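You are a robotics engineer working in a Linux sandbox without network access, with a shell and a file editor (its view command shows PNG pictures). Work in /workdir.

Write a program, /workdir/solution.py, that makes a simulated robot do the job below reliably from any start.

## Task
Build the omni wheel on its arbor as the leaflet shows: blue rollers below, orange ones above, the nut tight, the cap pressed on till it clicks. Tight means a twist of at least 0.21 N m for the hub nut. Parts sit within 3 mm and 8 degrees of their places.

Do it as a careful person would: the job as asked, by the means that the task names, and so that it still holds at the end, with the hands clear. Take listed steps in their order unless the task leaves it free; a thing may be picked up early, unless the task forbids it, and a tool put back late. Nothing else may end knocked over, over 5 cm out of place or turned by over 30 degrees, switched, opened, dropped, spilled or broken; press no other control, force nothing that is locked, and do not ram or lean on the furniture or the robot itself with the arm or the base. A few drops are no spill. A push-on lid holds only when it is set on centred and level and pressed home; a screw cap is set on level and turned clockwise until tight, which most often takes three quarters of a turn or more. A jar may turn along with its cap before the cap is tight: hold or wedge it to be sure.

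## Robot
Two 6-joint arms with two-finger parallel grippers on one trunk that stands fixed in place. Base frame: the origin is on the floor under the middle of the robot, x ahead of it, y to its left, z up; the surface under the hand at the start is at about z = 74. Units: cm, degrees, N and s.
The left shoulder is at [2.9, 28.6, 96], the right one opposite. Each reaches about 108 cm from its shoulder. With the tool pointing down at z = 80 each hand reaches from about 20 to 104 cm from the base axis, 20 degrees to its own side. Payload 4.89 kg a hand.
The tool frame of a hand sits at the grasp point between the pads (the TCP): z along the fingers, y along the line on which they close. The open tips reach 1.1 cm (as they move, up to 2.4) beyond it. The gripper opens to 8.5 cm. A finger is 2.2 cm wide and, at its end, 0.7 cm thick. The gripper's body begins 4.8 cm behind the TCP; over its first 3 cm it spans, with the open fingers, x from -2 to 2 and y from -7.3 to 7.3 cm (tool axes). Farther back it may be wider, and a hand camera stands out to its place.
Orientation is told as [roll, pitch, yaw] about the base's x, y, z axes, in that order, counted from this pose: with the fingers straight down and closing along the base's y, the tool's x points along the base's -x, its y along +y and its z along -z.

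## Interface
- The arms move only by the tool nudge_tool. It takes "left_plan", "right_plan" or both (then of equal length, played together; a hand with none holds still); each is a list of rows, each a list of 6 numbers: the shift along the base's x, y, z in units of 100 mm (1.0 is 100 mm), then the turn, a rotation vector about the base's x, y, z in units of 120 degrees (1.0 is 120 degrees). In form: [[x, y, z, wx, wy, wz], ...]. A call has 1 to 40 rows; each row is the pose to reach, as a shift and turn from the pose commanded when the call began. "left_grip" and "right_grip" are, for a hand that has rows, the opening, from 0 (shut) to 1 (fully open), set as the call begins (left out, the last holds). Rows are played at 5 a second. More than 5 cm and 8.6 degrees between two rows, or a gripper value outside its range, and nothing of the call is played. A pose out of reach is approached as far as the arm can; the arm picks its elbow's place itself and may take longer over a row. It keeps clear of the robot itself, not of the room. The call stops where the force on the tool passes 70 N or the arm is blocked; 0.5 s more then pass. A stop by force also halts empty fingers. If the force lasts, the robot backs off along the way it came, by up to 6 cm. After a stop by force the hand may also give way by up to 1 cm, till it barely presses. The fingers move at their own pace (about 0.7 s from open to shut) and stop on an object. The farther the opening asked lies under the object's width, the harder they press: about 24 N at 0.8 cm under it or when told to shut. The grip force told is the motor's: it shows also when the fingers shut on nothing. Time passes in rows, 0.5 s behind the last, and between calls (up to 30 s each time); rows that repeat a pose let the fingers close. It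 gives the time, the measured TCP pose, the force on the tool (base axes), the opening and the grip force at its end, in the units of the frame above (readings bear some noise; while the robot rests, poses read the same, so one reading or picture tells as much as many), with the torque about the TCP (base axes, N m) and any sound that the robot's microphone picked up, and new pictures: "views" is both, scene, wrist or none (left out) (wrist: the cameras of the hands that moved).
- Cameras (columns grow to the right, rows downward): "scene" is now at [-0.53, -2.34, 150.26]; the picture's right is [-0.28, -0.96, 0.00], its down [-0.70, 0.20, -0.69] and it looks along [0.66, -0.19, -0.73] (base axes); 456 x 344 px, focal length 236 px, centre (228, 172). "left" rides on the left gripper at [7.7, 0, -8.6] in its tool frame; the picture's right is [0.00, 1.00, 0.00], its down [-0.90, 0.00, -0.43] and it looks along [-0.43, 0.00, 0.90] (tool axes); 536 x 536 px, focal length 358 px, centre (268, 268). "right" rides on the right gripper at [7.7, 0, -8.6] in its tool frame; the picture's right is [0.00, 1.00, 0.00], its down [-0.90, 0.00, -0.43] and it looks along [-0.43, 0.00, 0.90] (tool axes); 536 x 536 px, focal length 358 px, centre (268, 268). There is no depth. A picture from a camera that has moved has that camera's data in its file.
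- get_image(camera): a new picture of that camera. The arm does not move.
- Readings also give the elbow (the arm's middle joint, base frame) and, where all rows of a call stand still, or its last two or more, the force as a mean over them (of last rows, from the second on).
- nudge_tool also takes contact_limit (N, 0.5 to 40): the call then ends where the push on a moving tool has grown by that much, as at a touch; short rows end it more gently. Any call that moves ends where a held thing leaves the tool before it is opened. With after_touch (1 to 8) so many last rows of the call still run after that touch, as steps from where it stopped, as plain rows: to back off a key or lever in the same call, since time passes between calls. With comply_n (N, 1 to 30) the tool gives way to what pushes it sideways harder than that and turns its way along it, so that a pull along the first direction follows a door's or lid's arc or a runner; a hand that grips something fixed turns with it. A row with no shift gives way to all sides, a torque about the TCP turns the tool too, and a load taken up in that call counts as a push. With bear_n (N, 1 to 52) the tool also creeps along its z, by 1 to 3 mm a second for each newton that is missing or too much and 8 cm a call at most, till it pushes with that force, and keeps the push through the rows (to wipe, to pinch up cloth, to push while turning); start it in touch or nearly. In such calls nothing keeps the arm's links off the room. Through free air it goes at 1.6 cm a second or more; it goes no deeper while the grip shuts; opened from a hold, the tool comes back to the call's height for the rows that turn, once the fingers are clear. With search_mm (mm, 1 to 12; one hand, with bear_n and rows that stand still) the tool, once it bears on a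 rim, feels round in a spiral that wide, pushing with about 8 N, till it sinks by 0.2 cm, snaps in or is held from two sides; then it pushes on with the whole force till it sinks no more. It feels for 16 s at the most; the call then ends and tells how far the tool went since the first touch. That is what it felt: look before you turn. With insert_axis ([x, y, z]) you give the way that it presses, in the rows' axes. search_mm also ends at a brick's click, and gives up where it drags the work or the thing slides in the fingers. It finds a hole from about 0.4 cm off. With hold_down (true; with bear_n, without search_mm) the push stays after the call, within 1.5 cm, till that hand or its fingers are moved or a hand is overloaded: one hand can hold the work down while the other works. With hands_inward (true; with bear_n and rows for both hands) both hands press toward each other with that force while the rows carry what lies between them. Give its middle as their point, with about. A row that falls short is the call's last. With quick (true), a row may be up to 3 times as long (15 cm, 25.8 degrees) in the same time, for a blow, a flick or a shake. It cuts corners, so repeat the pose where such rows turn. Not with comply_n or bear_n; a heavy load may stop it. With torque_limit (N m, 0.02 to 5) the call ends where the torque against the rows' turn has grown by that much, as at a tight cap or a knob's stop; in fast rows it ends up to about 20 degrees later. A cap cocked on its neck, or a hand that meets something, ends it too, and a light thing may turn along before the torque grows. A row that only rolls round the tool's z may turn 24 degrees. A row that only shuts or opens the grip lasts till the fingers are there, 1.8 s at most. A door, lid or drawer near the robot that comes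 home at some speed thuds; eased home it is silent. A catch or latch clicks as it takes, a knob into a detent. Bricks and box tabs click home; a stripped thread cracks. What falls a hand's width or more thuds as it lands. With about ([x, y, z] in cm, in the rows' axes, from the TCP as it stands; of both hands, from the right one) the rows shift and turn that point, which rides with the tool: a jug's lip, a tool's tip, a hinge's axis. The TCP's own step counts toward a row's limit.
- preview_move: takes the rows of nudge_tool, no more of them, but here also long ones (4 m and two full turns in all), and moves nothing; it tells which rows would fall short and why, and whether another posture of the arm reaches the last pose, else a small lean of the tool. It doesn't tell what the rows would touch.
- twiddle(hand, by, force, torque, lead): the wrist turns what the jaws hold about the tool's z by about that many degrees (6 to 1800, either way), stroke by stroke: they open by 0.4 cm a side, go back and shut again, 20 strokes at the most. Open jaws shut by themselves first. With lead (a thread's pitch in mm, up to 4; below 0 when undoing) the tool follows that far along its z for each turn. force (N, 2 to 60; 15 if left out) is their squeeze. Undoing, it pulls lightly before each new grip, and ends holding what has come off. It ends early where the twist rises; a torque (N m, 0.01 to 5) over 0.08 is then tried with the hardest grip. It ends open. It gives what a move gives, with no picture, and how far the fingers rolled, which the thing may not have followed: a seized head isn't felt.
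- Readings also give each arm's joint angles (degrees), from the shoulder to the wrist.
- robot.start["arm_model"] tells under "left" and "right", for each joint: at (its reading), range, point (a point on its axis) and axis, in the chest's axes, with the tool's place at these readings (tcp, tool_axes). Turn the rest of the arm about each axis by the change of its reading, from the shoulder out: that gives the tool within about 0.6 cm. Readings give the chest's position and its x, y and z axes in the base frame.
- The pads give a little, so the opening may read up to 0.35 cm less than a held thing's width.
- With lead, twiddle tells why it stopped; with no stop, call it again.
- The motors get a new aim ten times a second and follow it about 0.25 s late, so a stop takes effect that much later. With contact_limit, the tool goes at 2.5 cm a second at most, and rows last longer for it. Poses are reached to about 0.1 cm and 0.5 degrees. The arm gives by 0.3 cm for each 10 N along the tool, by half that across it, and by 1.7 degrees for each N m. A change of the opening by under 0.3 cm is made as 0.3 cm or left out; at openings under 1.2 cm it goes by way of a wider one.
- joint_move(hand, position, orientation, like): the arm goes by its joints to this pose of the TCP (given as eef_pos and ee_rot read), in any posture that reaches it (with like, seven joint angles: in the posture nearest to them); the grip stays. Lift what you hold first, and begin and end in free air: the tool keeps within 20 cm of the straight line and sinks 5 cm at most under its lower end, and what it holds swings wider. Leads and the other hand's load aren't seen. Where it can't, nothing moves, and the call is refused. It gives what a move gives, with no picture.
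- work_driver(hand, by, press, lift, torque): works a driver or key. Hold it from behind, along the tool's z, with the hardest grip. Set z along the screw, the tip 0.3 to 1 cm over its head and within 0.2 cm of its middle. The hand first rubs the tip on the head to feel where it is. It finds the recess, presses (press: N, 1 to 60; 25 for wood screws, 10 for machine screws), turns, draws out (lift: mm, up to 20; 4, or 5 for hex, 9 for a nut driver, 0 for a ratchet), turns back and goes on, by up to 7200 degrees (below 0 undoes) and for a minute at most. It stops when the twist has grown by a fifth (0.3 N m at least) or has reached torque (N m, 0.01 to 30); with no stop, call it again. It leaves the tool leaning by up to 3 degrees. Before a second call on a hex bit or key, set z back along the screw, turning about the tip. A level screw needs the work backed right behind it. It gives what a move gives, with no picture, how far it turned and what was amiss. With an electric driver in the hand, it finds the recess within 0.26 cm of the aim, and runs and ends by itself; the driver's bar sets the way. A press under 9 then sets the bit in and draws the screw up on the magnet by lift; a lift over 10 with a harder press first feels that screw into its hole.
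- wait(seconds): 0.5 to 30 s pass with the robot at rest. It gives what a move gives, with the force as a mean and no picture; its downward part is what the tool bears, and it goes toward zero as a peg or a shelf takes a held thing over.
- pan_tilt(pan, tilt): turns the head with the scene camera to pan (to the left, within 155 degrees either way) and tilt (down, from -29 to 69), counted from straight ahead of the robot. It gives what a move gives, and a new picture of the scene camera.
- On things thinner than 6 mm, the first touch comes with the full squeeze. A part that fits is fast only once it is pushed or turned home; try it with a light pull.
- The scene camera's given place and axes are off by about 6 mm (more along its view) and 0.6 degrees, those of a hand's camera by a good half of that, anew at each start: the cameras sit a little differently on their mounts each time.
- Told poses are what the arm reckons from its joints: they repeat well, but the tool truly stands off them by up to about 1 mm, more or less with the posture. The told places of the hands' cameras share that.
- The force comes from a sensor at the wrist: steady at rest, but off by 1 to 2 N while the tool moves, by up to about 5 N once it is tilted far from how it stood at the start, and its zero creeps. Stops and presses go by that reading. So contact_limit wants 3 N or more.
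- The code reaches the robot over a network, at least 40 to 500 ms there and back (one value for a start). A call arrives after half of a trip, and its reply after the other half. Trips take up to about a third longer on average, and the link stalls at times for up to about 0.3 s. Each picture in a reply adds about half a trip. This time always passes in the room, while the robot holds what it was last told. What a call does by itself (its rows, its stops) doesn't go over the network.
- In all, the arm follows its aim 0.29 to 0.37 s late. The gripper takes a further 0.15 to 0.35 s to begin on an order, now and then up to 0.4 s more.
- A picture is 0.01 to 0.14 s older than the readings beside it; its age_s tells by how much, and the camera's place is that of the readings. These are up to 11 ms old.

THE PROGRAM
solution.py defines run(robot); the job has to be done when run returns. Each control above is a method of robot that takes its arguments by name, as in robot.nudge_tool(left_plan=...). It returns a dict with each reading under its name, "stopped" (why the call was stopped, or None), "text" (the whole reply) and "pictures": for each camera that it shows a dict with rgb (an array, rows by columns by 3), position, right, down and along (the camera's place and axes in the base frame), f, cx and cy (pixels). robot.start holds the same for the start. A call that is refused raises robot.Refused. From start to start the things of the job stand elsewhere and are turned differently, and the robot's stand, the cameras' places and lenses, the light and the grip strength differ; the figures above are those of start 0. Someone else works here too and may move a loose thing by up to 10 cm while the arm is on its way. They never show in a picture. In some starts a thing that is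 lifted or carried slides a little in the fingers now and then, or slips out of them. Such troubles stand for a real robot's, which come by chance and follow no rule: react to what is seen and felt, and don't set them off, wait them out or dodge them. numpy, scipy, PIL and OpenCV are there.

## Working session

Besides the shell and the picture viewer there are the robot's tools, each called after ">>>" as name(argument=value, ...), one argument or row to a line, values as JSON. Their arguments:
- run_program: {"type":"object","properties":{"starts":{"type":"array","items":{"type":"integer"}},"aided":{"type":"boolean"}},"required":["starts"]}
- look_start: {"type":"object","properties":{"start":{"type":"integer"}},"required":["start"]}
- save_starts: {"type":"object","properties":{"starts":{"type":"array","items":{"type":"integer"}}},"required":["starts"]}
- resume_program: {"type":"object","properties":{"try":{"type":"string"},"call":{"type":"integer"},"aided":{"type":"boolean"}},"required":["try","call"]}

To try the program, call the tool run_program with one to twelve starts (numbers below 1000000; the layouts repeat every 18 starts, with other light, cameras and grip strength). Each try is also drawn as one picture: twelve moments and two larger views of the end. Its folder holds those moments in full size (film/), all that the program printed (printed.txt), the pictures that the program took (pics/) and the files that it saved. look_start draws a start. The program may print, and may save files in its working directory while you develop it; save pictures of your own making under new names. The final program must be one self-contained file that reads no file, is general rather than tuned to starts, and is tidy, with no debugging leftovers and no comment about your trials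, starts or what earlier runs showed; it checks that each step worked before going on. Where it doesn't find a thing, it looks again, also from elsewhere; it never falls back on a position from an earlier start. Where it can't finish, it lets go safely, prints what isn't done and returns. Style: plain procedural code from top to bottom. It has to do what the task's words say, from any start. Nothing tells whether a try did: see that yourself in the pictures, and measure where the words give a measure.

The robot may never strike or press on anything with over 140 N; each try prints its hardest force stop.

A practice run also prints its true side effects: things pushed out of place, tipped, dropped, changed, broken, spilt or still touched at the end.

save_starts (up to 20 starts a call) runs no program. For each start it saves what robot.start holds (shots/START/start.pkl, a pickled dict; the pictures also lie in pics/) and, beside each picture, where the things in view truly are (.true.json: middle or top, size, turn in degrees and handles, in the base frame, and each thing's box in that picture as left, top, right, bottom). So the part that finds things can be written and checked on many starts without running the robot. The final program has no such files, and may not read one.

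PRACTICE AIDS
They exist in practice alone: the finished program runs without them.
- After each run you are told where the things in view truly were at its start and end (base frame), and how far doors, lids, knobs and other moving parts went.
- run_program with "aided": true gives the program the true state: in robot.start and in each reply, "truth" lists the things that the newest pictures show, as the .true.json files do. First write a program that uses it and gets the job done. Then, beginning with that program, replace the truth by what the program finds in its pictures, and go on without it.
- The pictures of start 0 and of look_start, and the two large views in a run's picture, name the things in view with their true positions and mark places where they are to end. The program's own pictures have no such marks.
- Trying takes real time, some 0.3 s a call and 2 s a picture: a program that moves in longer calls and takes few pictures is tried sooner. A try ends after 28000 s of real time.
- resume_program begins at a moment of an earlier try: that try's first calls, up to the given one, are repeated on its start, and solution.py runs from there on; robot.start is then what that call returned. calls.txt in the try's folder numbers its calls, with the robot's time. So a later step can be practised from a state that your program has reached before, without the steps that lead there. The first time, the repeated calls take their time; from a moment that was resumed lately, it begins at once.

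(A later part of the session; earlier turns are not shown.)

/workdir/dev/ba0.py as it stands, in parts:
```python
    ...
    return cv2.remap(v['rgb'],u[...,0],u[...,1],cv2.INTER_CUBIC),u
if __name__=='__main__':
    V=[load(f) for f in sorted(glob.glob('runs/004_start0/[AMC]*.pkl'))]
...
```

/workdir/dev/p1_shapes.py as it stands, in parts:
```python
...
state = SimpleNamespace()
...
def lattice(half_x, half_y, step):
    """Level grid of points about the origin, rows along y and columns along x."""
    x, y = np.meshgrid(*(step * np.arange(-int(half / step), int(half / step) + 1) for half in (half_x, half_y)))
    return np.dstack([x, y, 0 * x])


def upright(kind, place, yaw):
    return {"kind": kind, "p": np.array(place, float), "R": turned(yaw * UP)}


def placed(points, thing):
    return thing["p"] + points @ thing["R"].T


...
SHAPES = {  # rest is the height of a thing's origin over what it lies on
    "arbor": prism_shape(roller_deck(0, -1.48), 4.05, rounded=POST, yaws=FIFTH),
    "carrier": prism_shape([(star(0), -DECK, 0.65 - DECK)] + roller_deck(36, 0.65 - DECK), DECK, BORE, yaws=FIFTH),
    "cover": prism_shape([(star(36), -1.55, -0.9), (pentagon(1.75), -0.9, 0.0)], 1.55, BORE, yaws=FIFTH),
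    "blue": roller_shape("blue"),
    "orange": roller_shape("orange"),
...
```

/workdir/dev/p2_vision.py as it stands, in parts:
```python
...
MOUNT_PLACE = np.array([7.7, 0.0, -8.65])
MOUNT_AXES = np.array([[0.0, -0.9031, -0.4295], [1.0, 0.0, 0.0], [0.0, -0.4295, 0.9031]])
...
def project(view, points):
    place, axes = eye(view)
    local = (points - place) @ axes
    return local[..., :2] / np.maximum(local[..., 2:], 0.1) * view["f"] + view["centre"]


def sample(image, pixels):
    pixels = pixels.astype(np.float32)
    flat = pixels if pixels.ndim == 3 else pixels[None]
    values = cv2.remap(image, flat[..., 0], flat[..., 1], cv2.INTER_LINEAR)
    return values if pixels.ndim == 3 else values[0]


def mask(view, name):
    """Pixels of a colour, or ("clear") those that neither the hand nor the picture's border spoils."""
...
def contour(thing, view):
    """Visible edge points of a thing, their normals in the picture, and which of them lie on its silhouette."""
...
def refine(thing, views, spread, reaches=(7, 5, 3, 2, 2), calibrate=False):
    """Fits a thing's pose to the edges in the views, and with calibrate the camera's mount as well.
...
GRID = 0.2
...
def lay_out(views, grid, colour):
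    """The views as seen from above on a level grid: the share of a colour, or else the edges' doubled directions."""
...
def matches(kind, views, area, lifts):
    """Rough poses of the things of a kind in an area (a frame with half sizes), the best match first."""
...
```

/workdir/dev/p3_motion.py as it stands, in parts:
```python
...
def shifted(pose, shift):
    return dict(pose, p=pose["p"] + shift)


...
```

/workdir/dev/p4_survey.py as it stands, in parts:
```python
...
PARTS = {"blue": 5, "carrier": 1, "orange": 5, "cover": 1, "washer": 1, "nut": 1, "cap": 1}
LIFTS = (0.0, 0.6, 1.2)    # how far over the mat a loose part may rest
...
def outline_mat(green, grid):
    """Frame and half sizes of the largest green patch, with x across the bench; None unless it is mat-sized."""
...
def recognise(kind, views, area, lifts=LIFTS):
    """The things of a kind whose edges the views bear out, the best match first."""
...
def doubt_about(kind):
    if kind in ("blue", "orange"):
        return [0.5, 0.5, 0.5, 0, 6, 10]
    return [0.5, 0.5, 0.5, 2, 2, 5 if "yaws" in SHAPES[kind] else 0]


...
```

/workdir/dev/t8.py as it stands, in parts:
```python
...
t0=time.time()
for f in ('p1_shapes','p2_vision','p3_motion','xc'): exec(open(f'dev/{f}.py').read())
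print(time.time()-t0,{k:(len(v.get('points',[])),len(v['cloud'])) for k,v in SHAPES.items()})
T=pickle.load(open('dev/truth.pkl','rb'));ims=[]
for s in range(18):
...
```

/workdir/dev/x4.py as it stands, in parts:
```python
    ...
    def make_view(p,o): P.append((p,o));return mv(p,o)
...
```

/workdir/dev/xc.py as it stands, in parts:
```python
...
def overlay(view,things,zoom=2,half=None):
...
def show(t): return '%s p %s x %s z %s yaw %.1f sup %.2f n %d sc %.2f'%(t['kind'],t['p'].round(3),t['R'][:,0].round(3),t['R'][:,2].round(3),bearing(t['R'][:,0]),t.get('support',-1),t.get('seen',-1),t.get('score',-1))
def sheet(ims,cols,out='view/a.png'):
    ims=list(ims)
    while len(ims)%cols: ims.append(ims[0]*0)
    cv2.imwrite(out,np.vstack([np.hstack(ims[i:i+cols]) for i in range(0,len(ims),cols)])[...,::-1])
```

>>> run_program(
  starts=[0,1,2,3,4,8,9,12,13,15,16,17],
)

```text
start 0: the program ran to its end; ended at 42 s after 16 calls; force stops 0; side effects: none; picture: runs/011_start0/film.png
truly, at the start (base frame, cm): middle carrier middle [81.4, -0.4, 75.2], turned 121.0 degrees; wheel cover middle [83.0, -37.3, 75.0], turned -131.0 degrees; blue roller middle [62.7, -12.7, 75.2], turned 166.0 degrees; blue roller middle [89.7, -16.1, 75.2], turned -9.0 degrees; blue roller middle [69.0, -1.0, 75.9], turned 0.0 degrees; blue roller middle [62.0, 7.4, 75.2], turned -153.0 degrees; blue roller middle [86.7, -26.5, 75.2], turned -12.0 degrees; orange roller middle [61.1, 1.5, 75.2], turned -115.0 degrees; orange roller middle [59.1, -33.4, 75.2], turned 90.0 degrees; orange roller middle [70.8, -13.4, 75.2], turned 4.0 degrees; orange roller middle [61.8, -40.0, 75.2], turned -112.0 degrees; orange roller middle [69.7, -17.3, 75.7], turned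 177.0 degrees; hub washer middle [61.0, -7.5, 75.5], turned -90.0 degrees; hub nut middle [57.3, -9.3, 74.7], turned 85.0 degrees; hub cap middle [61.1, -18.0, 74.9], turned 113.0 degrees; network module middle [66.5, 36.5, 75.8], turned -90.0 degrees
truly, at the end (base frame, cm): middle carrier middle [81.4, -0.4, 75.2], turned 121.0 degrees; wheel cover middle [83.0, -37.3, 75.0], turned -131.0 degrees; blue roller middle [62.7, -12.7, 75.2], turned 166.0 degrees; blue roller middle [89.7, -16.1, 75.2], turned -9.0 degrees; blue roller middle [69.0, -1.0, 75.9], turned 0.0 degrees; blue roller middle [62.0, 7.4, 75.2], turned -153.0 degrees; orange roller middle [61.1, 1.5, 75.2], turned -115.0 degrees; orange roller middle [59.1, -33.4, 75.2], turned 90.0 degrees; orange roller middle [70.8, -13.4, 75.2], turned 4.0 degrees; orange roller middle [61.8, -40.0, 75.2], turned -112.0 degrees; orange roller middle [69.7, -17.3, 75.7], turned 177.0 degrees; hub washer middle [61.0, -7.5, 75.5], turned -90.0 degrees; hub nut middle [57.3, -9.3, 74.7], turned 85.0 degrees; lower carrier middle [80.6, -14.5, 80.1], turned -90.0 degrees; leaflet middle [107.7, -19.7, 87.3], turned -87.0 degrees; cooling fan middle [63.5, 53.5, 77.0], turned -90.0 degrees
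arbor p [ 80.517 -14.491  78.275] x [0.811 0.585 0.   ] z [-0. -0.  1.] yaw 35.8 sup 0.75 n 3837 sc 0.19 [ 0.033 -0.096 -0.268] [ 0.558  0.022 -0.086] [ 74.7   -14.     74.225] [18.  28.8] 57.06608319282532

start 1: the program ran to its end; ended at 44 s after 16 calls; force stops 0; side effects: none; picture: runs/011_start1/film.png
truly, at the start (base frame, cm): middle carrier middle [83.1, -9.5, 75.2], turned -32.0 degrees; wheel cover middle [85.2, -49.7, 75.0], turned 179.0 degrees; blue roller middle [79.6, 1.8, 75.2], turned 34.0 degrees; blue roller middle [58.7, -10.3, 75.2], turned 97.0 degrees; blue roller middle [89.0, -34.7, 75.2], turned 138.0 degrees; blue roller middle [78.9, -34.9, 75.2], turned -172.0 degrees; blue roller middle [66.8, -53.1, 75.2], turned 137.0 degrees; orange roller middle [61.7, -23.8, 75.2], turned 146.0 degrees; orange roller middle [61.2, -33.2, 75.2], turned 111.0 degrees; orange roller middle [68.6, -28.3, 75.7], turned 144.0 degrees; orange roller middle [62.1, -47.1, 75.2], turned -37.0 degrees; orange roller middle [60.4, -41.6, 75.2], turned -2.0 degrees; hub washer middle [61.0, -17.5, 75.5], turned -90.0 degrees; hub cap middle [76.2, -41.4, 74.9], turned -105.0 degrees; blade fuse middle [73.5, 20.0, 75.9], turned -90.0 degrees; network module middle [66.5, 26.5, 75.8], turned -90.0 degrees
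truly, at the end (base frame, cm): middle carrier middle [83.1, -9.5, 75.2], turned -32.0 degrees; wheel cover middle [85.2, -49.7, 75.0], turned 179.0 degrees; blue roller middle [79.6, 1.8, 75.2], turned 34.0 degrees; blue roller middle [58.7, -10.3, 75.2], turned 97.0 degrees; blue roller middle [89.0, -34.7, 75.2], turned 138.0 degrees; blue roller middle [78.9, -34.9, 75.2], turned -172.0 degrees; orange roller middle [61.7, -23.8, 75.2], turned 146.0 degrees; orange roller middle [68.6, -28.3, 75.7], turned 144.0 degrees; hub washer middle [61.0, -17.5, 75.5], turned -90.0 degrees; hub nut middle [89.1, -22.1, 74.7], turned -7.0 degrees; lower carrier middle [80.6, -24.5, 80.1], turned -90.0 degrees; cooling fan middle [63.5, 43.5, 77.0], turned -90.0 degrees; leaflet middle [107.0, -24.2, 87.3], turned -79.0 degrees; network module middle [66.5, 26.5, 75.8], turned -90.0 degrees; processor module middle [73.0, 26.5, 75.8], turned -90.0 degrees; stepper driver middle [66.5, 60.5, 76.1], turned -90.0 degrees
arbor p [ 80.592 -24.446  78.392] x [0.807 0.591 0.   ] z [-0. -0.  1.] yaw 36.2 sup 0.85 n 3825 sc 0.24 [-0.277 -0.067 -0.172] [0.328 0.15  0.314] [ 74.65  -24.05   74.342] [18.2 29. ] 58.726462841033936

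start 2: the program ran to its end; ended at 43 s after 16 calls; force stops 0; side effects: none; picture: runs/011_start2/film.png
truly, at the start (base frame, cm): middle carrier middle [87.8, 12.3, 75.2], turned 74.0 degrees; wheel cover middle [85.2, -37.1, 75.0], turned 17.0 degrees; blue roller middle [61.1, 3.7, 75.2], turned 159.0 degrees; blue roller middle [77.1, -23.8, 75.2], turned 17.0 degrees; blue roller middle [59.8, -26.7, 75.2], turned 39.0 degrees; blue roller middle [56.6, -36.7, 75.2], turned -123.0 degrees; blue roller middle [62.2, -14.1, 75.2], turned -100.0 degrees; orange roller middle [56.6, -2.0, 75.2], turned 102.0 degrees; orange roller middle [85.6, -1.2, 75.2], turned 173.0 degrees; orange roller middle [72.1, -44.3, 75.0], turned -10.0 degrees; orange roller middle [69.3, -11.8, 75.7], turned -41.0 degrees; orange roller middle [75.8, -38.1, 75.2], turned -96.0 degrees; hub washer middle [61.0, -7.5, 75.5], turned -90.0 degrees; hub nut middle [78.9, 1.5, 74.7], turned -41.0 degrees; hub cap middle [90.4, -23.3, 74.9], turned 134.0 degrees; lower carrier middle [80.6, -14.5, 80.1], turned -90.0 degrees
truly, at the end (base frame, cm): middle carrier middle [87.8, 12.3, 75.2], turned 74.0 degrees; wheel cover middle [85.2, -37.1, 75.0], turned 17.0 degrees; blue roller middle [61.1, 3.7, 75.2], turned 159.0 degrees; blue roller middle [77.1, -23.8, 75.2], turned 17.0 degrees; blue roller middle [59.8, -26.7, 75.2], turned 39.0 degrees; blue roller middle [56.6, -36.7, 75.2], turned -123.0 degrees; blue roller middle [62.2, -14.1, 75.2], turned -100.0 degrees; orange roller middle [56.6, -2.0, 75.2], turned 102.0 degrees; orange roller middle [85.6, -1.2, 75.2], turned 173.0 degrees; orange roller middle [69.3, -11.8, 75.7], turned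 -41.0 degrees; hub washer middle [61.0, -7.5, 75.5], turned -90.0 degrees; hub nut middle [78.9, 1.5, 74.7], turned -41.0 degrees; hub cap middle [90.4, -23.3, 74.9], turned 134.0 degrees; lower carrier middle [80.6, -14.5, 80.1], turned -90.0 degrees; leaflet middle [105.5, -19.4, 87.3], turned -94.0 degrees; cooling fan middle [63.5, 53.5, 77.0], turned -90.0 degrees
arbor p [ 80.448 -14.559  78.276] x [0.81  0.587 0.   ] z [-0. -0.  1.] yaw 35.9 sup 0.74 n 3840 sc 0.25 [-0.039 -0.295 -0.241] [-0.046  0.259  0.091] [ 74.65  -14.25   74.226] [18.  28.8] 70.44260215759277

start 3: the program ran to its end; ended at 43 s after 16 calls; force stops 0; side effects: none; picture: runs/011_start3/film.png
truly, at the start (base frame, cm): middle carrier middle [82.6, 3.4, 75.2], turned -72.0 degrees; wheel cover middle [83.1, -46.8, 75.0], turned 13.0 degrees; blue roller middle [61.4, -27.3, 75.2], turned 32.0 degrees; blue roller middle [61.9, -9.7, 75.2], turned -53.0 degrees; blue roller middle [78.6, -11.5, 75.2], turned -5.0 degrees; blue roller middle [80.8, -35.9, 75.2], turned 128.0 degrees; blue roller middle [62.4, -0.7, 75.2], turned -168.0 degrees; orange roller middle [65.0, -44.5, 75.2], turned 107.0 degrees; orange roller middle [61.1, -37.8, 75.2], turned 3.0 degrees; orange roller middle [72.5, -40.3, 75.4], turned 26.0 degrees; orange roller middle [58.0, -49.5, 75.2], turned 175.0 degrees; orange roller middle [64.8, -50.7, 75.2], turned 134.0 degrees; hub washer middle [61.0, -17.5, 75.5], turned -90.0 degrees; hub nut middle [89.9, -29.1, 74.7], turned 166.0 degrees; hub cap middle [86.3, -36.5, 74.9], turned 47.0 degrees; network module middle [66.5, 26.5, 75.8], turned -90.0 degrees
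truly, at the end (base frame, cm): middle carrier middle [82.6, 3.4, 75.2], turned -72.0 degrees; wheel cover middle [83.1, -46.8, 75.0], turned 13.0 degrees; blue roller middle [61.4, -27.3, 75.2], turned 32.0 degrees; blue roller middle [61.9, -9.7, 75.2], turned -53.0 degrees; blue roller middle [78.6, -11.5, 75.2], turned -5.0 degrees; blue roller middle [80.8, -35.9, 75.2], turned 128.0 degrees; blue roller middle [62.4, -0.7, 75.2], turned -168.0 degrees; hub washer middle [61.0, -17.5, 75.5], turned -90.0 degrees; hub nut middle [89.9, -29.1, 74.7], turned 166.0 degrees; lower carrier middle [80.6, -24.5, 80.1], turned -90.0 degrees; cooling fan middle [63.5, 43.5, 77.0], turned -90.0 degrees; leaflet middle [106.0, -14.4, 87.3], turned -84.0 degrees; network module middle [66.5, 26.5, 75.8], turned -90.0 degrees; processor module middle [73.0, 26.5, 75.8], turned -90.0 degrees; stepper driver middle [66.5, 60.5, 76.1], turned -90.0 degrees; blade fuse middle [73.5, 20.0, 75.9], turned -90.0 degrees
arbor p [ 80.53  -24.395  78.276] x [0.808 0.589 0.   ] z [-0.  0.  1.] yaw 36.1 sup 0.84 n 3833 sc 0.26 [-0.033  0.164 -0.032] [-0.16   0.181  0.204] [ 74.9   -24.55   74.226] [18.2 28.9] 71.05726647377014

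start 4: the program ran to its end; ended at 40 s after 16 calls; force stops 0; side effects: none; picture: runs/011_start4/film.png
truly, at the start (base frame, cm): middle carrier middle [88.8, 14.3, 75.2], turned 159.0 degrees; wheel cover middle [79.7, -43.1, 75.0], turned 89.0 degrees; blue roller middle [61.2, -16.5, 75.2], turned 92.0 degrees; blue roller middle [71.3, 13.8, 75.2], turned -26.0 degrees; blue roller middle [60.7, -2.0, 75.2], turned 178.0 degrees; blue roller middle [87.4, 4.0, 75.2], turned -171.0 degrees; blue roller middle [61.1, 3.3, 75.2], turned -174.0 degrees; orange roller middle [82.8, -1.7, 75.2], turned 53.0 degrees; orange roller middle [60.9, -33.0, 75.2], turned 15.0 degrees; orange roller middle [90.3, -19.0, 75.2], turned -143.0 degrees; orange roller middle [69.8, -14.9, 75.2], turned 160.0 degrees; orange roller middle [87.8, -31.7, 75.2], turned 146.0 degrees; hub washer middle [61.0, -7.5, 75.5], turned -90.0 degrees; hub nut middle [80.1, -26.0, 74.7], turned 19.0 degrees; hub cap middle [77.8, -4.1, 74.9], turned -48.0 degrees; network module middle [66.5, 36.5, 75.8], turned -90.0 degrees
truly, at the end (base frame, cm): middle carrier middle [88.8, 14.3, 75.2], turned 159.0 degrees; wheel cover middle [79.7, -43.1, 75.0], turned 89.0 degrees; blue roller middle [61.2, -16.5, 75.2], turned 92.0 degrees; blue roller middle [71.3, 13.8, 75.2], turned -26.0 degrees; blue roller middle [60.7, -2.0, 75.2], turned 178.0 degrees; blue roller middle [87.4, 4.0, 75.2], turned -171.0 degrees; blue roller middle [61.1, 3.3, 75.2], turned -174.0 degrees; orange roller middle [82.8, -1.7, 75.2], turned 53.0 degrees; orange roller middle [60.9, -33.0, 75.2], turned 15.0 degrees; orange roller middle [90.3, -19.0, 75.2], turned -143.0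 degrees; orange roller middle [69.8, -14.9, 75.2], turned 160.0 degrees; hub washer middle [61.0, -7.5, 75.5], turned -90.0 degrees; hub nut middle [80.1, -26.0, 74.7], turned 19.0 degrees; hub cap middle [77.8, -4.1, 74.9], turned -48.0 degrees; lower carrier middle [80.6, -14.5, 80.1], turned -90.0 degrees; leaflet middle [108.2, -18.1, 87.3], turned -97.0 degrees
arbor p [ 80.45  -14.465  78.292] x [0.81  0.586 0.   ] z [-0.  0.  1.] yaw 35.9 sup 0.83 n 3856 sc 0.23 [ 0.095 -0.055  0.378] [-0.108 -0.159  0.046] [ 74.735 -14.449  74.242] [18.337 29.047] 65.6881811618805

start 8: the program ran to its end; ended at 39 s after 16 calls; force stops 0; side effects: none; picture: runs/011_start8/film.png
truly, at the start (base frame, cm): middle carrier middle [81.2, 2.3, 75.2], turned -17.0 degrees; wheel cover middle [84.0, -42.9, 75.0], turned -117.0 degrees; blue roller middle [57.6, -21.3, 75.2], turned 97.0 degrees; blue roller middle [58.3, 0.4, 75.2], turned 44.0 degrees; blue roller middle [89.7, -30.3, 75.2], turned 81.0 degrees; blue roller middle [70.3, -18.5, 75.2], turned 173.0 degrees; orange roller middle [70.4, -12.8, 75.7], turned -153.0 degrees; orange roller middle [63.7, -23.3, 75.2], turned -27.0 degrees; orange roller middle [73.6, -42.0, 75.2], turned 73.0 degrees; orange roller middle [54.9, -31.0, 75.0], turned 104.0 degrees; orange roller middle [60.9, -40.3, 75.2], turned 159.0 degrees; hub washer middle [61.0, -12.5, 75.5], turned -90.0 degrees; hub nut middle [89.3, -23.5, 74.7], turned -79.0 degrees; hub cap middle [84.2, -30.0, 74.9], turned -144.0 degrees; blade fuse middle [73.5, 25.0, 75.9], turned -90.0 degrees; network module middle [66.5, 31.5, 75.8], turned -90.0 degrees
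truly, at the end (base frame, cm): middle carrier middle [81.2, 2.3, 75.2], turned -17.0 degrees; wheel cover middle [84.0, -42.9, 75.0], turned -117.0 degrees; blue roller middle [81.1, -9.4, 75.2], turned -34.0 degrees; blue roller middle [58.3, 0.4, 75.2], turned 44.0 degrees; blue roller middle [89.7, -30.3, 75.2], turned 81.0 degrees; blue roller middle [70.3, -18.5, 75.2], turned 173.0 degrees; orange roller middle [70.4, -12.8, 75.7], turned -153.0 degrees; orange roller middle [63.7, -23.3, 75.2], turned -27.0 degrees; hub washer middle [61.0, -12.5, 75.5], turned -90.0 degrees; hub nut middle [89.3, -23.5, 74.7], turned -79.0 degrees; hub cap middle [84.2, -30.0, 74.9], turned -144.0 degrees; lower carrier middle [80.6, -19.5, 80.1], turned -90.0 degrees; leaflet middle [103.8, -11.4, 87.3], turned -92.0 degrees; cooling fan middle [63.5, 48.5, 77.0], turned -90.0 degrees; network module middle [66.5, 31.5, 75.8], turned -90.0 degrees; processor module middle [73.0, 31.5, 75.8], turned -90.0 degrees
arbor p [ 80.522 -19.436  78.392] x [ 0.809  0.588 -0.   ] z [ 0. -0.  1.] yaw 36.0 sup 0.73 n 3827 sc 0.26 [-0.39   0.172 -0.033] [0.252 0.089 0.201] [ 74.4   -19.4    74.342] [18.1 29. ] 61.98965930938721

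start 9: the program ran to its end; ended at 41 s after 16 calls; force stops 0; side effects: none; picture: runs/011_start9/film.png
truly, at the start (base frame, cm): middle carrier middle [71.8, 2.6, 75.2], turned -117.0 degrees; wheel cover middle [71.1, -35.6, 75.0], turned -74.0 degrees; blue roller middle [63.8, 13.7, 75.2], turned 130.0 degrees; blue roller middle [51.9, 13.7, 75.2], turned 49.0 degrees; blue roller middle [57.0, -7.8, 75.7], turned 1.0 degrees; blue roller middle [52.2, -38.4, 75.2], turned 169.0 degrees; blue roller middle [50.8, -0.9, 75.2], turned -122.0 degrees; orange roller middle [51.0, -14.1, 75.2], turned 85.0 degrees; orange roller middle [55.1, -21.2, 75.4], turned -174.0 degrees; orange roller middle [49.3, -32.9, 75.2], turned -162.0 degrees; orange roller middle [58.0, -16.2, 75.4], turned 96.0 degrees; orange roller middle [64.5, -16.6, 75.2], turned 96.0 degrees; hub washer middle [51.0, -7.5, 75.5], turned -90.0 degrees; hub nut middle [49.2, 6.6, 74.7], turned 142.0 degrees; hub cap middle [72.6, -25.2, 74.9], turned 26.0 degrees; blade fuse middle [63.5, 30.0, 75.9], turned -90.0 degrees
truly, at the end (base frame, cm): middle carrier middle [71.8, 2.6, 75.2], turned -117.0 degrees; wheel cover middle [71.1, -35.6, 75.0], turned -74.0 degrees; blue roller middle [63.8, 13.7, 75.2], turned 130.0 degrees; blue roller middle [51.9, 13.7, 75.2], turned 49.0 degrees; blue roller middle [57.0, -7.8, 75.7], turned 1.0 degrees; blue roller middle [50.8, -0.9, 75.2], turned -122.0 degrees; orange roller middle [51.0, -14.1, 75.2], turned 85.0 degrees; orange roller middle [55.1, -21.2, 75.4], turned -174.0 degrees; orange roller middle [49.3, -32.9, 75.2], turned -162.0 degrees; orange roller middle [58.0, -16.2, 75.4], turned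 96.0 degrees; orange roller middle [64.5, -16.6, 75.2], turned 96.0 degrees; hub washer middle [51.0, -7.5, 75.5], turned -90.0 degrees; hub nut middle [49.2, 6.6, 74.7], turned 142.0 degrees; hub cap middle [72.6, -25.2, 74.9], turned 26.0 degrees; lower carrier middle [70.6, -14.5, 80.1], turned -90.0 degrees; leaflet middle [96.4, -16.5, 87.3], turned -87.0 degrees
arbor p [ 70.423 -14.445  78.283] x [0.81  0.586 0.   ] z [-0. -0.  1.] yaw 35.9 sup 0.74 n 3872 sc 0.24 [ 0.333  0.112 -0.202] [-0.149  0.125 -0.098] [ 65.    -14.7    74.233] [18.  28.8] 68.51211714744568

start 12: the program ran to its end; ended at 39 s after 16 calls; force stops 0; side effects: none; picture: runs/011_start12/film.png
truly, at the start (base frame, cm): middle carrier middle [80.6, 7.6, 75.2], turned 179.0 degrees; wheel cover middle [84.8, -41.7, 75.0], turned -164.0 degrees; blue roller middle [69.6, -25.1, 75.7], turned -63.0 degrees; blue roller middle [64.1, 2.5, 75.2], turned -147.0 degrees; blue roller middle [60.6, -5.3, 75.2], turned 47.0 degrees; blue roller middle [63.6, -21.2, 75.2], turned 123.0 degrees; blue roller middle [56.7, -24.5, 75.2], turned 131.0 degrees; orange roller middle [59.5, -41.0, 75.2], turned -175.0 degrees; orange roller middle [74.5, -44.4, 75.2], turned -68.0 degrees; orange roller middle [60.6, -30.9, 75.2], turned -91.0 degrees; orange roller middle [66.4, -52.8, 75.0], turned -7.0 degrees; hub washer middle [61.0, -12.5, 75.5], turned -90.0 degrees; hub nut middle [61.8, 4.2, 74.7], turned -143.0 degrees; hub cap middle [86.2, -28.8, 74.9], turned -4.0 degrees; network module middle [66.5, 31.5, 75.8], turned -90.0 degrees; blade fuse middle [73.5, 25.0, 75.9], turned -90.0 degrees
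truly, at the end (base frame, cm): middle carrier middle [80.6, 7.6, 75.2], turned 179.0 degrees; wheel cover middle [84.8, -41.7, 75.0], turned -164.0 degrees; blue roller middle [69.6, -25.1, 75.7], turned -63.0 degrees; blue roller middle [64.1, 2.5, 75.2], turned -147.0 degrees; blue roller middle [60.6, -5.3, 75.2], turned 47.0 degrees; blue roller middle [63.6, -21.2, 75.2], turned 123.0 degrees; blue roller middle [56.7, -24.5, 75.2], turned 131.0 degrees; orange roller middle [82.3, -7.3, 75.2], turned 123.0 degrees; orange roller middle [60.6, -30.9, 75.2], turned -91.0 degrees; hub washer middle [61.0, -12.5, 75.5], turned -90.0 degrees; hub nut middle [61.8, 4.2, 74.7], turned -143.0 degrees; hub cap middle [86.2, -28.8, 74.9], turned -4.0 degrees; lower carrier middle [80.6, -19.5, 80.1], turned -90.0 degrees; leaflet middle [107.8, -13.9, 87.3], turned -101.0 degrees; cooling fan middle [63.5, 48.5, 77.0], turned -90.0 degrees; network module middle [66.5, 31.5, 75.8], turned -90.0 degrees
arbor p [ 80.459 -19.579  78.331] x [0.81  0.586 0.   ] z [-0.  0.  1.] yaw 35.9 sup 0.78 n 3828 sc 0.15 [-0.378  0.102  0.61 ] [-0.145  0.199 -0.006] [ 74.75  -19.85   74.281] [18.4 29.1] 60.84093737602234

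start 13: the program ran to its end; ended at 46 s after 16 calls; force stops 0; side effects: none; picture: runs/011_start13/film.png
truly, at the start (base frame, cm): middle carrier middle [86.5, 10.4, 75.2], turned 98.0 degrees; wheel cover middle [83.5, -27.6, 75.0], turned -107.0 degrees; blue roller middle [65.7, -13.8, 75.2], turned 150.0 degrees; blue roller middle [61.1, 6.5, 75.2], turned -158.0 degrees; blue roller middle [68.2, 11.9, 75.2], turned -42.0 degrees; blue roller middle [62.4, -38.3, 75.2], turned 33.0 degrees; orange roller middle [60.7, 0.5, 75.2], turned 137.0 degrees; orange roller middle [84.0, -39.6, 75.2], turned 51.0 degrees; orange roller middle [60.9, -25.7, 75.2], turned 43.0 degrees; orange roller middle [59.5, -16.2, 75.2], turned -81.0 degrees; orange roller middle [76.6, -40.7, 75.2], turned -60.0 degrees; hub washer middle [61.0, -7.5, 75.5], turned -90.0 degrees; hub nut middle [88.0, -16.7, 74.7], turned -175.0 degrees; hub cap middle [71.8, -15.6, 74.9], turned 81.0 degrees; blade fuse middle [73.5, 30.0, 75.9], turned -90.0 degrees; network module middle [66.5, 36.5, 75.8], turned -90.0 degrees
truly, at the end (base frame, cm): middle carrier middle [86.5, 10.4, 75.2], turned 98.0 degrees; wheel cover middle [83.5, -27.6, 75.0], turned -107.0 degrees; blue roller middle [65.7, -13.8, 75.2], turned 150.0 degrees; blue roller middle [61.1, 6.5, 75.2], turned -158.0 degrees; blue roller middle [68.2, 11.9, 75.2], turned -42.0 degrees; blue roller middle [88.0, -4.0, 75.2], turned 161.0 degrees; blue roller middle [62.4, -38.3, 75.2], turned 33.0 degrees; orange roller middle [60.7, 0.5, 75.2], turned 137.0 degrees; orange roller middle [60.9, -25.7, 75.2], turned 43.0 degrees; orange roller middle [59.5, -16.2, 75.2], turned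 -81.0 degrees; hub washer middle [61.0, -7.5, 75.5], turned -90.0 degrees; hub nut middle [88.0, -16.7, 74.7], turned -175.0 degrees; hub cap middle [71.8, -15.6, 74.9], turned 81.0 degrees; lower carrier middle [80.6, -14.5, 80.1], turned -90.0 degrees; leaflet middle [106.8, -5.5, 87.3], turned -92.0 degrees; network module middle [66.5, 36.5, 75.8], turned -90.0 degrees
arbor p [ 80.438 -14.467  78.271] x [0.808 0.589 0.   ] z [-0.  0.  1.] yaw 36.1 sup 0.82 n 3845 sc 0.27 [ 0.182 -0.29  -0.006] [-0.074  0.258  0.109] [ 74.95  -14.1    74.221] [18.2 28.9] 72.88199186325073

start 15: the program ran to its end; ended at 43 s after 16 calls; force stops 0; side effects: none; picture: runs/011_start15/film.png
truly, at the start (base frame, cm): middle carrier middle [81.3, 4.7, 75.2], turned -5.0 degrees; wheel cover middle [73.8, -42.9, 75.0], turned 77.0 degrees; blue roller middle [51.8, -0.1, 75.2], turned -130.0 degrees; blue roller middle [53.6, -26.5, 75.2], turned -104.0 degrees; blue roller middle [55.4, -31.6, 75.4], turned -164.0 degrees; blue roller middle [60.9, -40.0, 75.7], turned 175.0 degrees; blue roller middle [51.6, -10.0, 75.2], turned -133.0 degrees; orange roller middle [63.3, -47.0, 75.2], turned -51.0 degrees; orange roller middle [66.1, -11.2, 75.2], turned -87.0 degrees; orange roller middle [66.1, -53.9, 75.1], turned 118.0 degrees; orange roller middle [50.4, -43.3, 75.2], turned 151.0 degrees; orange roller middle [52.5, -49.5, 75.2], turned -106.0 degrees; hub washer middle [51.0, -17.5, 75.5], turned -90.0 degrees; hub nut middle [51.1, -21.2, 74.7], turned -173.0 degrees; hub cap middle [81.2, -20.0, 74.9], turned 65.0 degrees; blade fuse middle [63.5, 20.0, 75.9], turned -90.0 degrees
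truly, at the end (base frame, cm): middle carrier middle [81.3, 4.7, 75.2], turned -5.0 degrees; wheel cover middle [73.8, -42.9, 75.0], turned 77.0 degrees; blue roller middle [51.8, -0.1, 75.2], turned -130.0 degrees; blue roller middle [53.6, -26.5, 75.2], turned -104.0 degrees; blue roller middle [55.4, -31.6, 75.4], turned -164.0 degrees; blue roller middle [51.6, -10.0, 75.2], turned -133.0 degrees; orange roller middle [66.1, -11.2, 75.2], turned -87.0 degrees; orange roller middle [52.5, -49.5, 75.2], turned -106.0 degrees; hub washer middle [51.0, -17.5, 75.5], turned -90.0 degrees; hub nut middle [51.1, -21.2, 74.7], turned -173.0 degrees; hub cap middle [81.2, -20.0, 74.9], turned 65.0 degrees; lower carrier middle [70.6, -24.5, 80.1], turned -90.0 degrees; cooling fan middle [53.5, 43.5, 77.0], turned -90.0 degrees; leaflet middle [97.4, -25.2, 87.3], turned -101.0 degrees; network module middle [56.5, 26.5, 75.8], turned -90.0 degrees; processor module middle [63.0, 26.5, 75.8], turned -90.0 degrees
arbor p [ 70.556 -24.522  78.369] x [ 0.808  0.589 -0.   ] z [-0.  0.  1.] yaw 36.1 sup 0.83 n 3822 sc 0.20 [-0.293 -0.25   0.407] [-0.106  0.043  0.009] [ 64.75  -24.25   74.319] [18.4 29.1] 66.54335069656372

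start 16: the program ran to its end; ended at 41 s after 16 calls; force stops 0; side effects: none; picture: runs/011_start16/film.png
truly, at the start (base frame, cm): middle carrier middle [75.2, -0.4, 75.2], turned 31.0 degrees; wheel cover middle [74.1, -30.5, 75.0], turned -19.0 degrees; blue roller middle [49.2, -16.1, 75.2], turned -23.0 degrees; blue roller middle [64.7, 8.8, 75.2], turned -99.0 degrees; blue roller middle [74.3, 12.5, 75.2], turned -22.0 degrees; blue roller middle [64.5, -0.7, 75.2], turned -96.0 degrees; blue roller middle [59.8, -13.2, 75.2], turned -169.0 degrees; orange roller middle [53.9, -36.4, 75.2], turned 140.0 degrees; orange roller middle [52.7, 4.8, 75.2], turned 141.0 degrees; orange roller middle [65.8, -41.2, 75.2], turned -141.0 degrees; orange roller middle [56.5, -43.3, 75.2], turned 39.0 degrees; orange roller middle [58.7, -22.0, 75.7], turned -90.0 degrees; hub washer middle [51.0, -7.5, 75.5], turned -90.0 degrees; hub nut middle [48.8, -26.4, 74.7], turned -175.0 degrees; hub cap middle [48.4, -1.9, 74.9], turned -170.0 degrees; blade fuse middle [63.5, 30.0, 75.9], turned -90.0 degrees
truly, at the end (base frame, cm): middle carrier middle [75.2, -0.4, 75.2], turned 31.0 degrees; wheel cover middle [74.1, -30.5, 75.0], turned -19.0 degrees; blue roller middle [64.7, 8.8, 75.2], turned -99.0 degrees; blue roller middle [74.3, 12.5, 75.2], turned -22.0 degrees; blue roller middle [64.5, -0.7, 75.2], turned -96.0 degrees; blue roller middle [59.8, -13.2, 75.2], turned -169.0 degrees; orange roller middle [52.7, 4.8, 75.2], turned 141.0 degrees; orange roller middle [58.7, -22.0, 75.7], turned -90.0 degrees; hub washer middle [51.0, -7.5, 75.5], turned -90.0 degrees; hub cap middle [48.4, -1.9, 74.9], turned -170.0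 degrees; lower carrier middle [70.6, -14.5, 80.1], turned -90.0 degrees; leaflet middle [97.9, -11.0, 87.3], turned -86.0 degrees; processor module middle [63.0, 36.5, 75.8], turned -90.0 degrees; network module middle [56.5, 36.5, 75.8], turned -90.0 degrees; plug-in relay middle [70.5, 36.5, 76.1], turned -90.0 degrees; cooling fan middle [53.5, 53.5, 77.0], turned -90.0 degrees
arbor p [ 70.596 -14.446  78.361] x [0.809 0.587 0.   ] z [-0.  0.  1.] yaw 36.0 sup 0.83 n 3837 sc 0.26 [ 0.05  -0.116  0.141] [ 0.017  0.089 -0.116] [ 65.    -14.4    74.311] [18.3 29. ] 57.714077949523926

start 17: the program ran to its end; ended at 41 s after 16 calls; force stops 0; side effects: none; picture: runs/011_start17/film.png
truly, at the start (base frame, cm): middle carrier middle [88.2, 8.8, 75.2], turned 75.0 degrees; wheel cover middle [74.7, -40.7, 75.0], turned -51.0 degrees; blue roller middle [56.2, -25.5, 75.2], turned 155.0 degrees; blue roller middle [82.0, -9.4, 75.2], turned -177.0 degrees; blue roller middle [72.7, 6.7, 75.2], turned -64.0 degrees; blue roller middle [73.9, -2.8, 75.2], turned -62.0 degrees; blue roller middle [54.6, 4.3, 75.2], turned 148.0 degrees; orange roller middle [68.0, -19.8, 75.2], turned -31.0 degrees; orange roller middle [83.5, -1.6, 75.2], turned -53.0 degrees; orange roller middle [83.1, -29.2, 75.2], turned -86.0 degrees; orange roller middle [70.7, -28.2, 75.2], turned -2.0 degrees; orange roller middle [56.2, -43.8, 75.2], turned 45.0 degrees; hub washer middle [56.0, -12.5, 75.5], turned -90.0 degrees; hub nut middle [71.1, -9.8, 74.7], turned 101.0 degrees; hub cap middle [55.7, -30.3, 74.9], turned 103.0 degrees; blade fuse middle [68.5, 25.0, 75.9], turned -90.0 degrees
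truly, at the end (base frame, cm): middle carrier middle [88.2, 8.8, 75.2], turned 75.0 degrees; wheel cover middle [74.7, -40.7, 75.0], turned -51.0 degrees; blue roller middle [56.2, -25.5, 75.2], turned 155.0 degrees; blue roller middle [82.0, -9.4, 75.2], turned -177.0 degrees; blue roller middle [72.7, 6.7, 75.2], turned -64.0 degrees; blue roller middle [73.9, -2.8, 75.2], turned -62.0 degrees; blue roller middle [54.6, 4.3, 75.2], turned 148.0 degrees; orange roller middle [68.0, -19.8, 75.2], turned -31.0 degrees; orange roller middle [83.5, -1.6, 75.2], turned -53.0 degrees; orange roller middle [83.1, -29.2, 75.2], turned -86.0 degrees; orange roller middle [70.7, -28.2, 75.2], turned -2.0 degrees; orange roller middle [56.2, -43.8, 75.2], turned 45.0 degrees; hub washer middle [56.0, -12.5, 75.5], turned -90.0 degrees; hub nut middle [71.1, -9.8, 74.7], turned 101.0 degrees; lower carrier middle [75.6, -19.5, 80.1], turned -90.0 degrees; leaflet middle [99.3, -24.6, 87.3], turned -92.0 degrees
arbor p [ 75.47  -19.535  78.287] x [0.807 0.59  0.   ] z [-0.  0.  1.] yaw 36.2 sup 0.81 n 3829 sc 0.25 [-0.22  -0.151 -0.03 ] [-0.202  0.285  0.267] [ 69.64  -19.42   74.237] [18.285 28.972] 56.88700890541077
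```

```bash
cd /workdir; cat > dev/t9.py <<'EOF'
import time,glob,sys
for f in ('p1_shapes','p2_vision','p3_motion','p4_survey','xc'): exec(open(f'dev/{f}.py').read())
T=pickle.load(open('dev/truth.pkl','rb'));ims=[]
N={'blue':'blue roller','orange':'orange roller','carrier':'middle carrier','cover':'wheel cover','washer':'hub washer','nut':'hub nut','cap':'hub cap'}
def load(s):
    P,state.mat=pickle.load(open(f'runs/011_start{s}/P.pkl','rb'))
    V=[make_view(*p) for p in P];state.floor=74.2;state.built=[];state.lens_place, state.lens_axes = MOUNT_PLACE, MOUNT_AXES
    views,close=V[:6],V[6:14]
    grid = placed(lattice(*state.mat["half"] + 10, GRID), state.mat)
    state.mat = outline_mat(lay_out(views, grid, "mat")[0] > 0.5, grid)
    m=matches("arbor", views, state.mat, [0.0])
    wheel = refine(m[0], close[:2], [0.7, 0.7, 0.7, 0, 0, 4], (14, 10, 7, 5))
    state.wheel = refine(wheel, close, [1, 1, 1, 0, 0, 4], (20, 14, 10, 7, 5, 3, 2, 2), calibrate=True)
    state.floor = state.mat["p"][2] = state.wheel["p"][2] - SHAPES["arbor"]["rest"]
    for v in views: v['masks'].pop('clear',None)
    return views,close,[round(float(x['score']),2) for x in m]
if __name__=='__main__':
  for s in [int(a) for a in sys.argv[1:]] or (0,1,2,3,4,8,9,12,13,15,16,17):
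    t0=time.time();views,close,m=load(s);t1=time.time()
    area = dict(shifted(state.mat, -state.mat["R"][:, 0]), half=state.mat["half"] + [3.5, 7])
    out=f'{s} arbor {m} '
    for kind in list(PARTS)+['rack']:
        f=recognise(kind,views,area,(0,) if kind=='rack' else LIFTS);out+=f'\n   {kind}:'
        for t in f:
            c=[np.array(u['centre']) for u in T[s] if u['name']==N.get(kind)]
            d=min(c,key=lambda c:np.linalg.norm(c[:2]-t['p'][:2])) if c else None
            e=np.linalg.norm(d[:2]-t['p'][:2]) if c else 99
            out+=' [%.2f %.2f %s]'%(t['score'],t['support'],('%.2f %+.2f'%(e,t['p'][2]-(d[2] if kind in('blue','orange') else 74.2+SHAPES[kind]['rest'])) if e<1 else '?? %s'%t['p'].round(1)))
    print(out.replace('\n   c',' c').replace('\n   w',' w').replace('\n   n',' n').replace('\n   r',' r'),'%.1f %.1f'%(t1-t0,time.time()-t1),flush=True)
EOF
python3 dev/t9.py 0 1 2 12
```

```text
0 arbor [0.19] 
   blue: [0.89 0.80 0.15 +0.03] [0.88 0.85 0.03 +0.01] [0.87 0.86 0.03 -0.01] [0.85 0.74 0.07 -0.05] [0.81 0.71 0.04 -0.03] carrier: [0.30 0.79 0.05 -0.09]
   orange: [0.88 0.79 0.06 -0.01] [0.86 1.00 0.08 +0.44] [0.86 0.97 0.11 +0.08] [0.85 0.73 0.08 +0.05] [0.84 0.90 0.02 +0.04] cover: [0.56 0.88 0.09 -0.04] washer: [0.65 0.97 0.04 +1.20] [0.60 0.45 ?? [57.2 -9.4 74.7]] nut: [0.84 0.67 0.05 -0.02] cap: [0.72 0.60 0.04 -0.01] rack: [0.93 0.76 ?? [ 69.  -28.   74.2]] [0.89 0.80 ?? [69.1 -1.  74.2]] 0.8 6.6
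1 arbor [0.24] 
   blue: [0.90 0.88 0.11 +0.13] [0.89 0.90 0.18 +0.07] [0.89 0.87 0.06 +0.16] [0.88 0.88 0.10 +0.22] [0.88 0.97 0.28 -0.55] carrier: [0.28 0.87 0.13 +0.08] [0.20 0.41 ?? [ 85.3 -49.7  76. ]]
   orange: [0.87 0.87 0.15 +0.02] [0.86 0.72 0.09 +0.11] [0.86 0.93 0.14 +0.00] [0.85 0.90 0.10 +0.07] [0.85 0.96 0.14 +0.05] cover: [0.54 0.93 0.16 +0.10] washer: [0.67 0.94 0.12 +1.28] [0.60 0.56 ?? [ 89.2 -22.1  75.3]] nut: [0.79 0.72 ?? [ 89.2 -22.   75.3]] cap: [0.74 0.59 0.11 +0.01] rack: [0.96 0.83 ?? [ 69.1 -10.9  74.3]] [0.91 0.81 ?? [ 69.1 -38.   74.3]] 0.7 6.2
2 arbor [0.25, 0.14] 
   blue: [0.88 0.88 0.09 +0.03] [0.88 0.87 0.14 +0.03] [0.88 0.94 0.07 +0.04] [0.86 0.93 0.11 +0.12] [0.85 0.94 0.11 +0.03] carrier: [0.31 0.74 0.08 -0.05]
   orange: [0.88 0.98 0.12 -0.09] [0.87 0.87 0.06 +0.04] [0.87 0.92 0.10 +0.02] [0.85 0.88 0.02 +0.03] [0.84 0.92 0.13 -0.20] cover: [0.57 0.83 0.14 -0.07] washer: [0.65 1.00 0.03 +1.20] nut: [0.88 0.56 0.03 +0.17] cap: [0.73 0.56 0.05 -0.20] rack: [0.96 0.76 ?? [ 69.  -28.   74.1]] [0.92 0.75 ?? [69.  -1.  74.2]] 0.6 5.9
12 arbor [0.15, 0.14, 0.12] 
   blue: [0.89 0.92 0.17 +0.12] [0.88 0.79 0.04 +0.10] [0.87 0.88 0.10 +0.05] [0.85 0.90 0.06 -0.01] [0.85 0.76 0.06 +0.14] carrier: [0.32 0.81 0.14 -0.03]
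   orange: [0.87 0.93 ?? [82.2 -7.4 75.3]] [0.87 0.93 0.11 +0.03] [0.87 0.93 0.08 +0.03] [0.86 0.92 0.13 +0.11] [0.85 0.95 0.48 -0.73] cover: [0.57 0.87 0.23 +0.01] [0.32 0.53 ?? [80.6  7.4 75.8]] washer: [0.66 0.98 0.08 +1.29] [0.37 0.41 ?? [ 59.5 -41.7  74.5]] nut: cap: [0.71 0.48 0.21 +0.18] rack: [0.96 0.78 ?? [69.  -6.1 74.2]] [0.91 0.74 ?? [ 69.  -33.1  74.2]] [0.56 0.41 ?? [ 69.  -15.4  74.2]] 0.7 6.2
```

```bash
cd /workdir; cat > dev/t10.py <<'EOF'
__name__='x'
exec(open('dev/t9.py').read())
ims=[]
for s in (12,2,1,9):
    views,close,m=load(s)
    area = dict(shifted(state.mat, -state.mat["R"][:, 0]), half=state.mat["half"] + [3.5, 7])
    for kind in ('nut','cap'):
        f=matches(kind,views,area,LIFTS)
        if not f: print(s,kind,'none');f=[upright('nut',[61.8,4.2,75.2],0)]
        t=refine(f[0],views,doubt_about(kind),(9,6,4,3,2));print(s,show(t))
        vs=sorted(views,key=lambda v:-len(contour(t,v)[0]))[:3]
        for v in vs:
            a=overlay(v,[t],5,30);v2=dict(v,rgb=v['rgb']*(.4+.6*mask(v,SHAPES[kind]['colour'])[...,None]));ims.append(np.vstack([a[50:250],overlay(v2,[dict(t)],5,30)[50:250]]))
        print('   ',[sample(v['hsv'],project(v,placed(np.array([[.7,0,0]]),t)))[0].round(2) for v in vs])
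sheet(ims,6)
EOF
python3 dev/t10.py
```

```text
12 nut p [61.251  3.146 76.705] x [1.    0.    0.003] z [-0.003  0.002  1.   ] yaw 0.0 sup 0.13 n 87 sc 0.36
    [array([59.05,  0.42,  1.  ], dtype=float32), array([0., 0., 0.], dtype=float32), array([0., 0., 0.], dtype=float32)]
12 cap p [ 86.083 -28.974  75.726] x [ 1.    -0.     0.015] z [-0.015  0.004  1.   ] yaw -0.0 sup 0.48 n 115 sc 0.71
    [array([21.23,  0.5 ,  0.57], dtype=float32), array([15.28,  0.57,  0.59], dtype=float32), array([59.44,  0.29,  0.49], dtype=float32)]
2 nut p [78.887  1.468 75.374] x [ 1.    -0.     0.009] z [-0.009  0.024  1.   ] yaw -0.0 sup 0.56 n 208 sc 0.88
    [array([41.65,  0.73,  0.88], dtype=float32), array([39.76,  0.76,  0.73], dtype=float32), array([38.14,  0.79,  0.55], dtype=float32)]
2 cap p [ 90.352 -23.278  75.346] x [ 1.     0.001 -0.   ] z [ 0.    -0.002  1.   ] yaw 0.0 sup 0.56 n 91 sc 0.73
    [array([9.84, 0.66, 0.55], dtype=float32), array([10.02,  0.65,  0.52], dtype=float32), array([13.52,  0.59,  0.52], dtype=float32)]
1 nut p [ 89.221 -22.038  75.335] x [ 0.999 -0.    -0.04 ] z [0.04  0.012 0.999] yaw -0.0 sup 0.72 n 248 sc 0.79
    [array([42.38,  0.73,  0.65], dtype=float32), array([42.98,  0.73,  0.41], dtype=float32), array([43.24,  0.71,  0.63], dtype=float32)]
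1 cap p [ 76.305 -41.381  75.564] x [ 1.    -0.     0.021] z [-0.021 -0.007  1.   ] yaw -0.0 sup 0.59 n 111 sc 0.74
    [array([3.81, 0.78, 0.48], dtype=float32), array([4.68, 0.77, 0.52], dtype=float32), array([10.29,  0.62,  0.5 ], dtype=float32)]
9 nut p [49.21   6.754 75.257] x [ 1.     0.    -0.016] z [0.016 0.028 0.999] yaw 0.0 sup 0.47 n 140 sc 0.72
    [array([40.77,  0.75,  0.82], dtype=float32), array([59.94,  0.42,  1.  ], dtype=float32), array([0., 0., 0.], dtype=float32)]
9 cap p [ 72.516 -25.107  75.427] x [ 1.    -0.001  0.002] z [-0.002 -0.006  1.   ] yaw -0.1 sup 0.49 n 97 sc 0.70
    [array([12.99,  0.68,  0.48], dtype=float32), array([7.92, 0.78, 0.48], dtype=float32), array([15.53,  0.64,  0.48], dtype=float32)]
```

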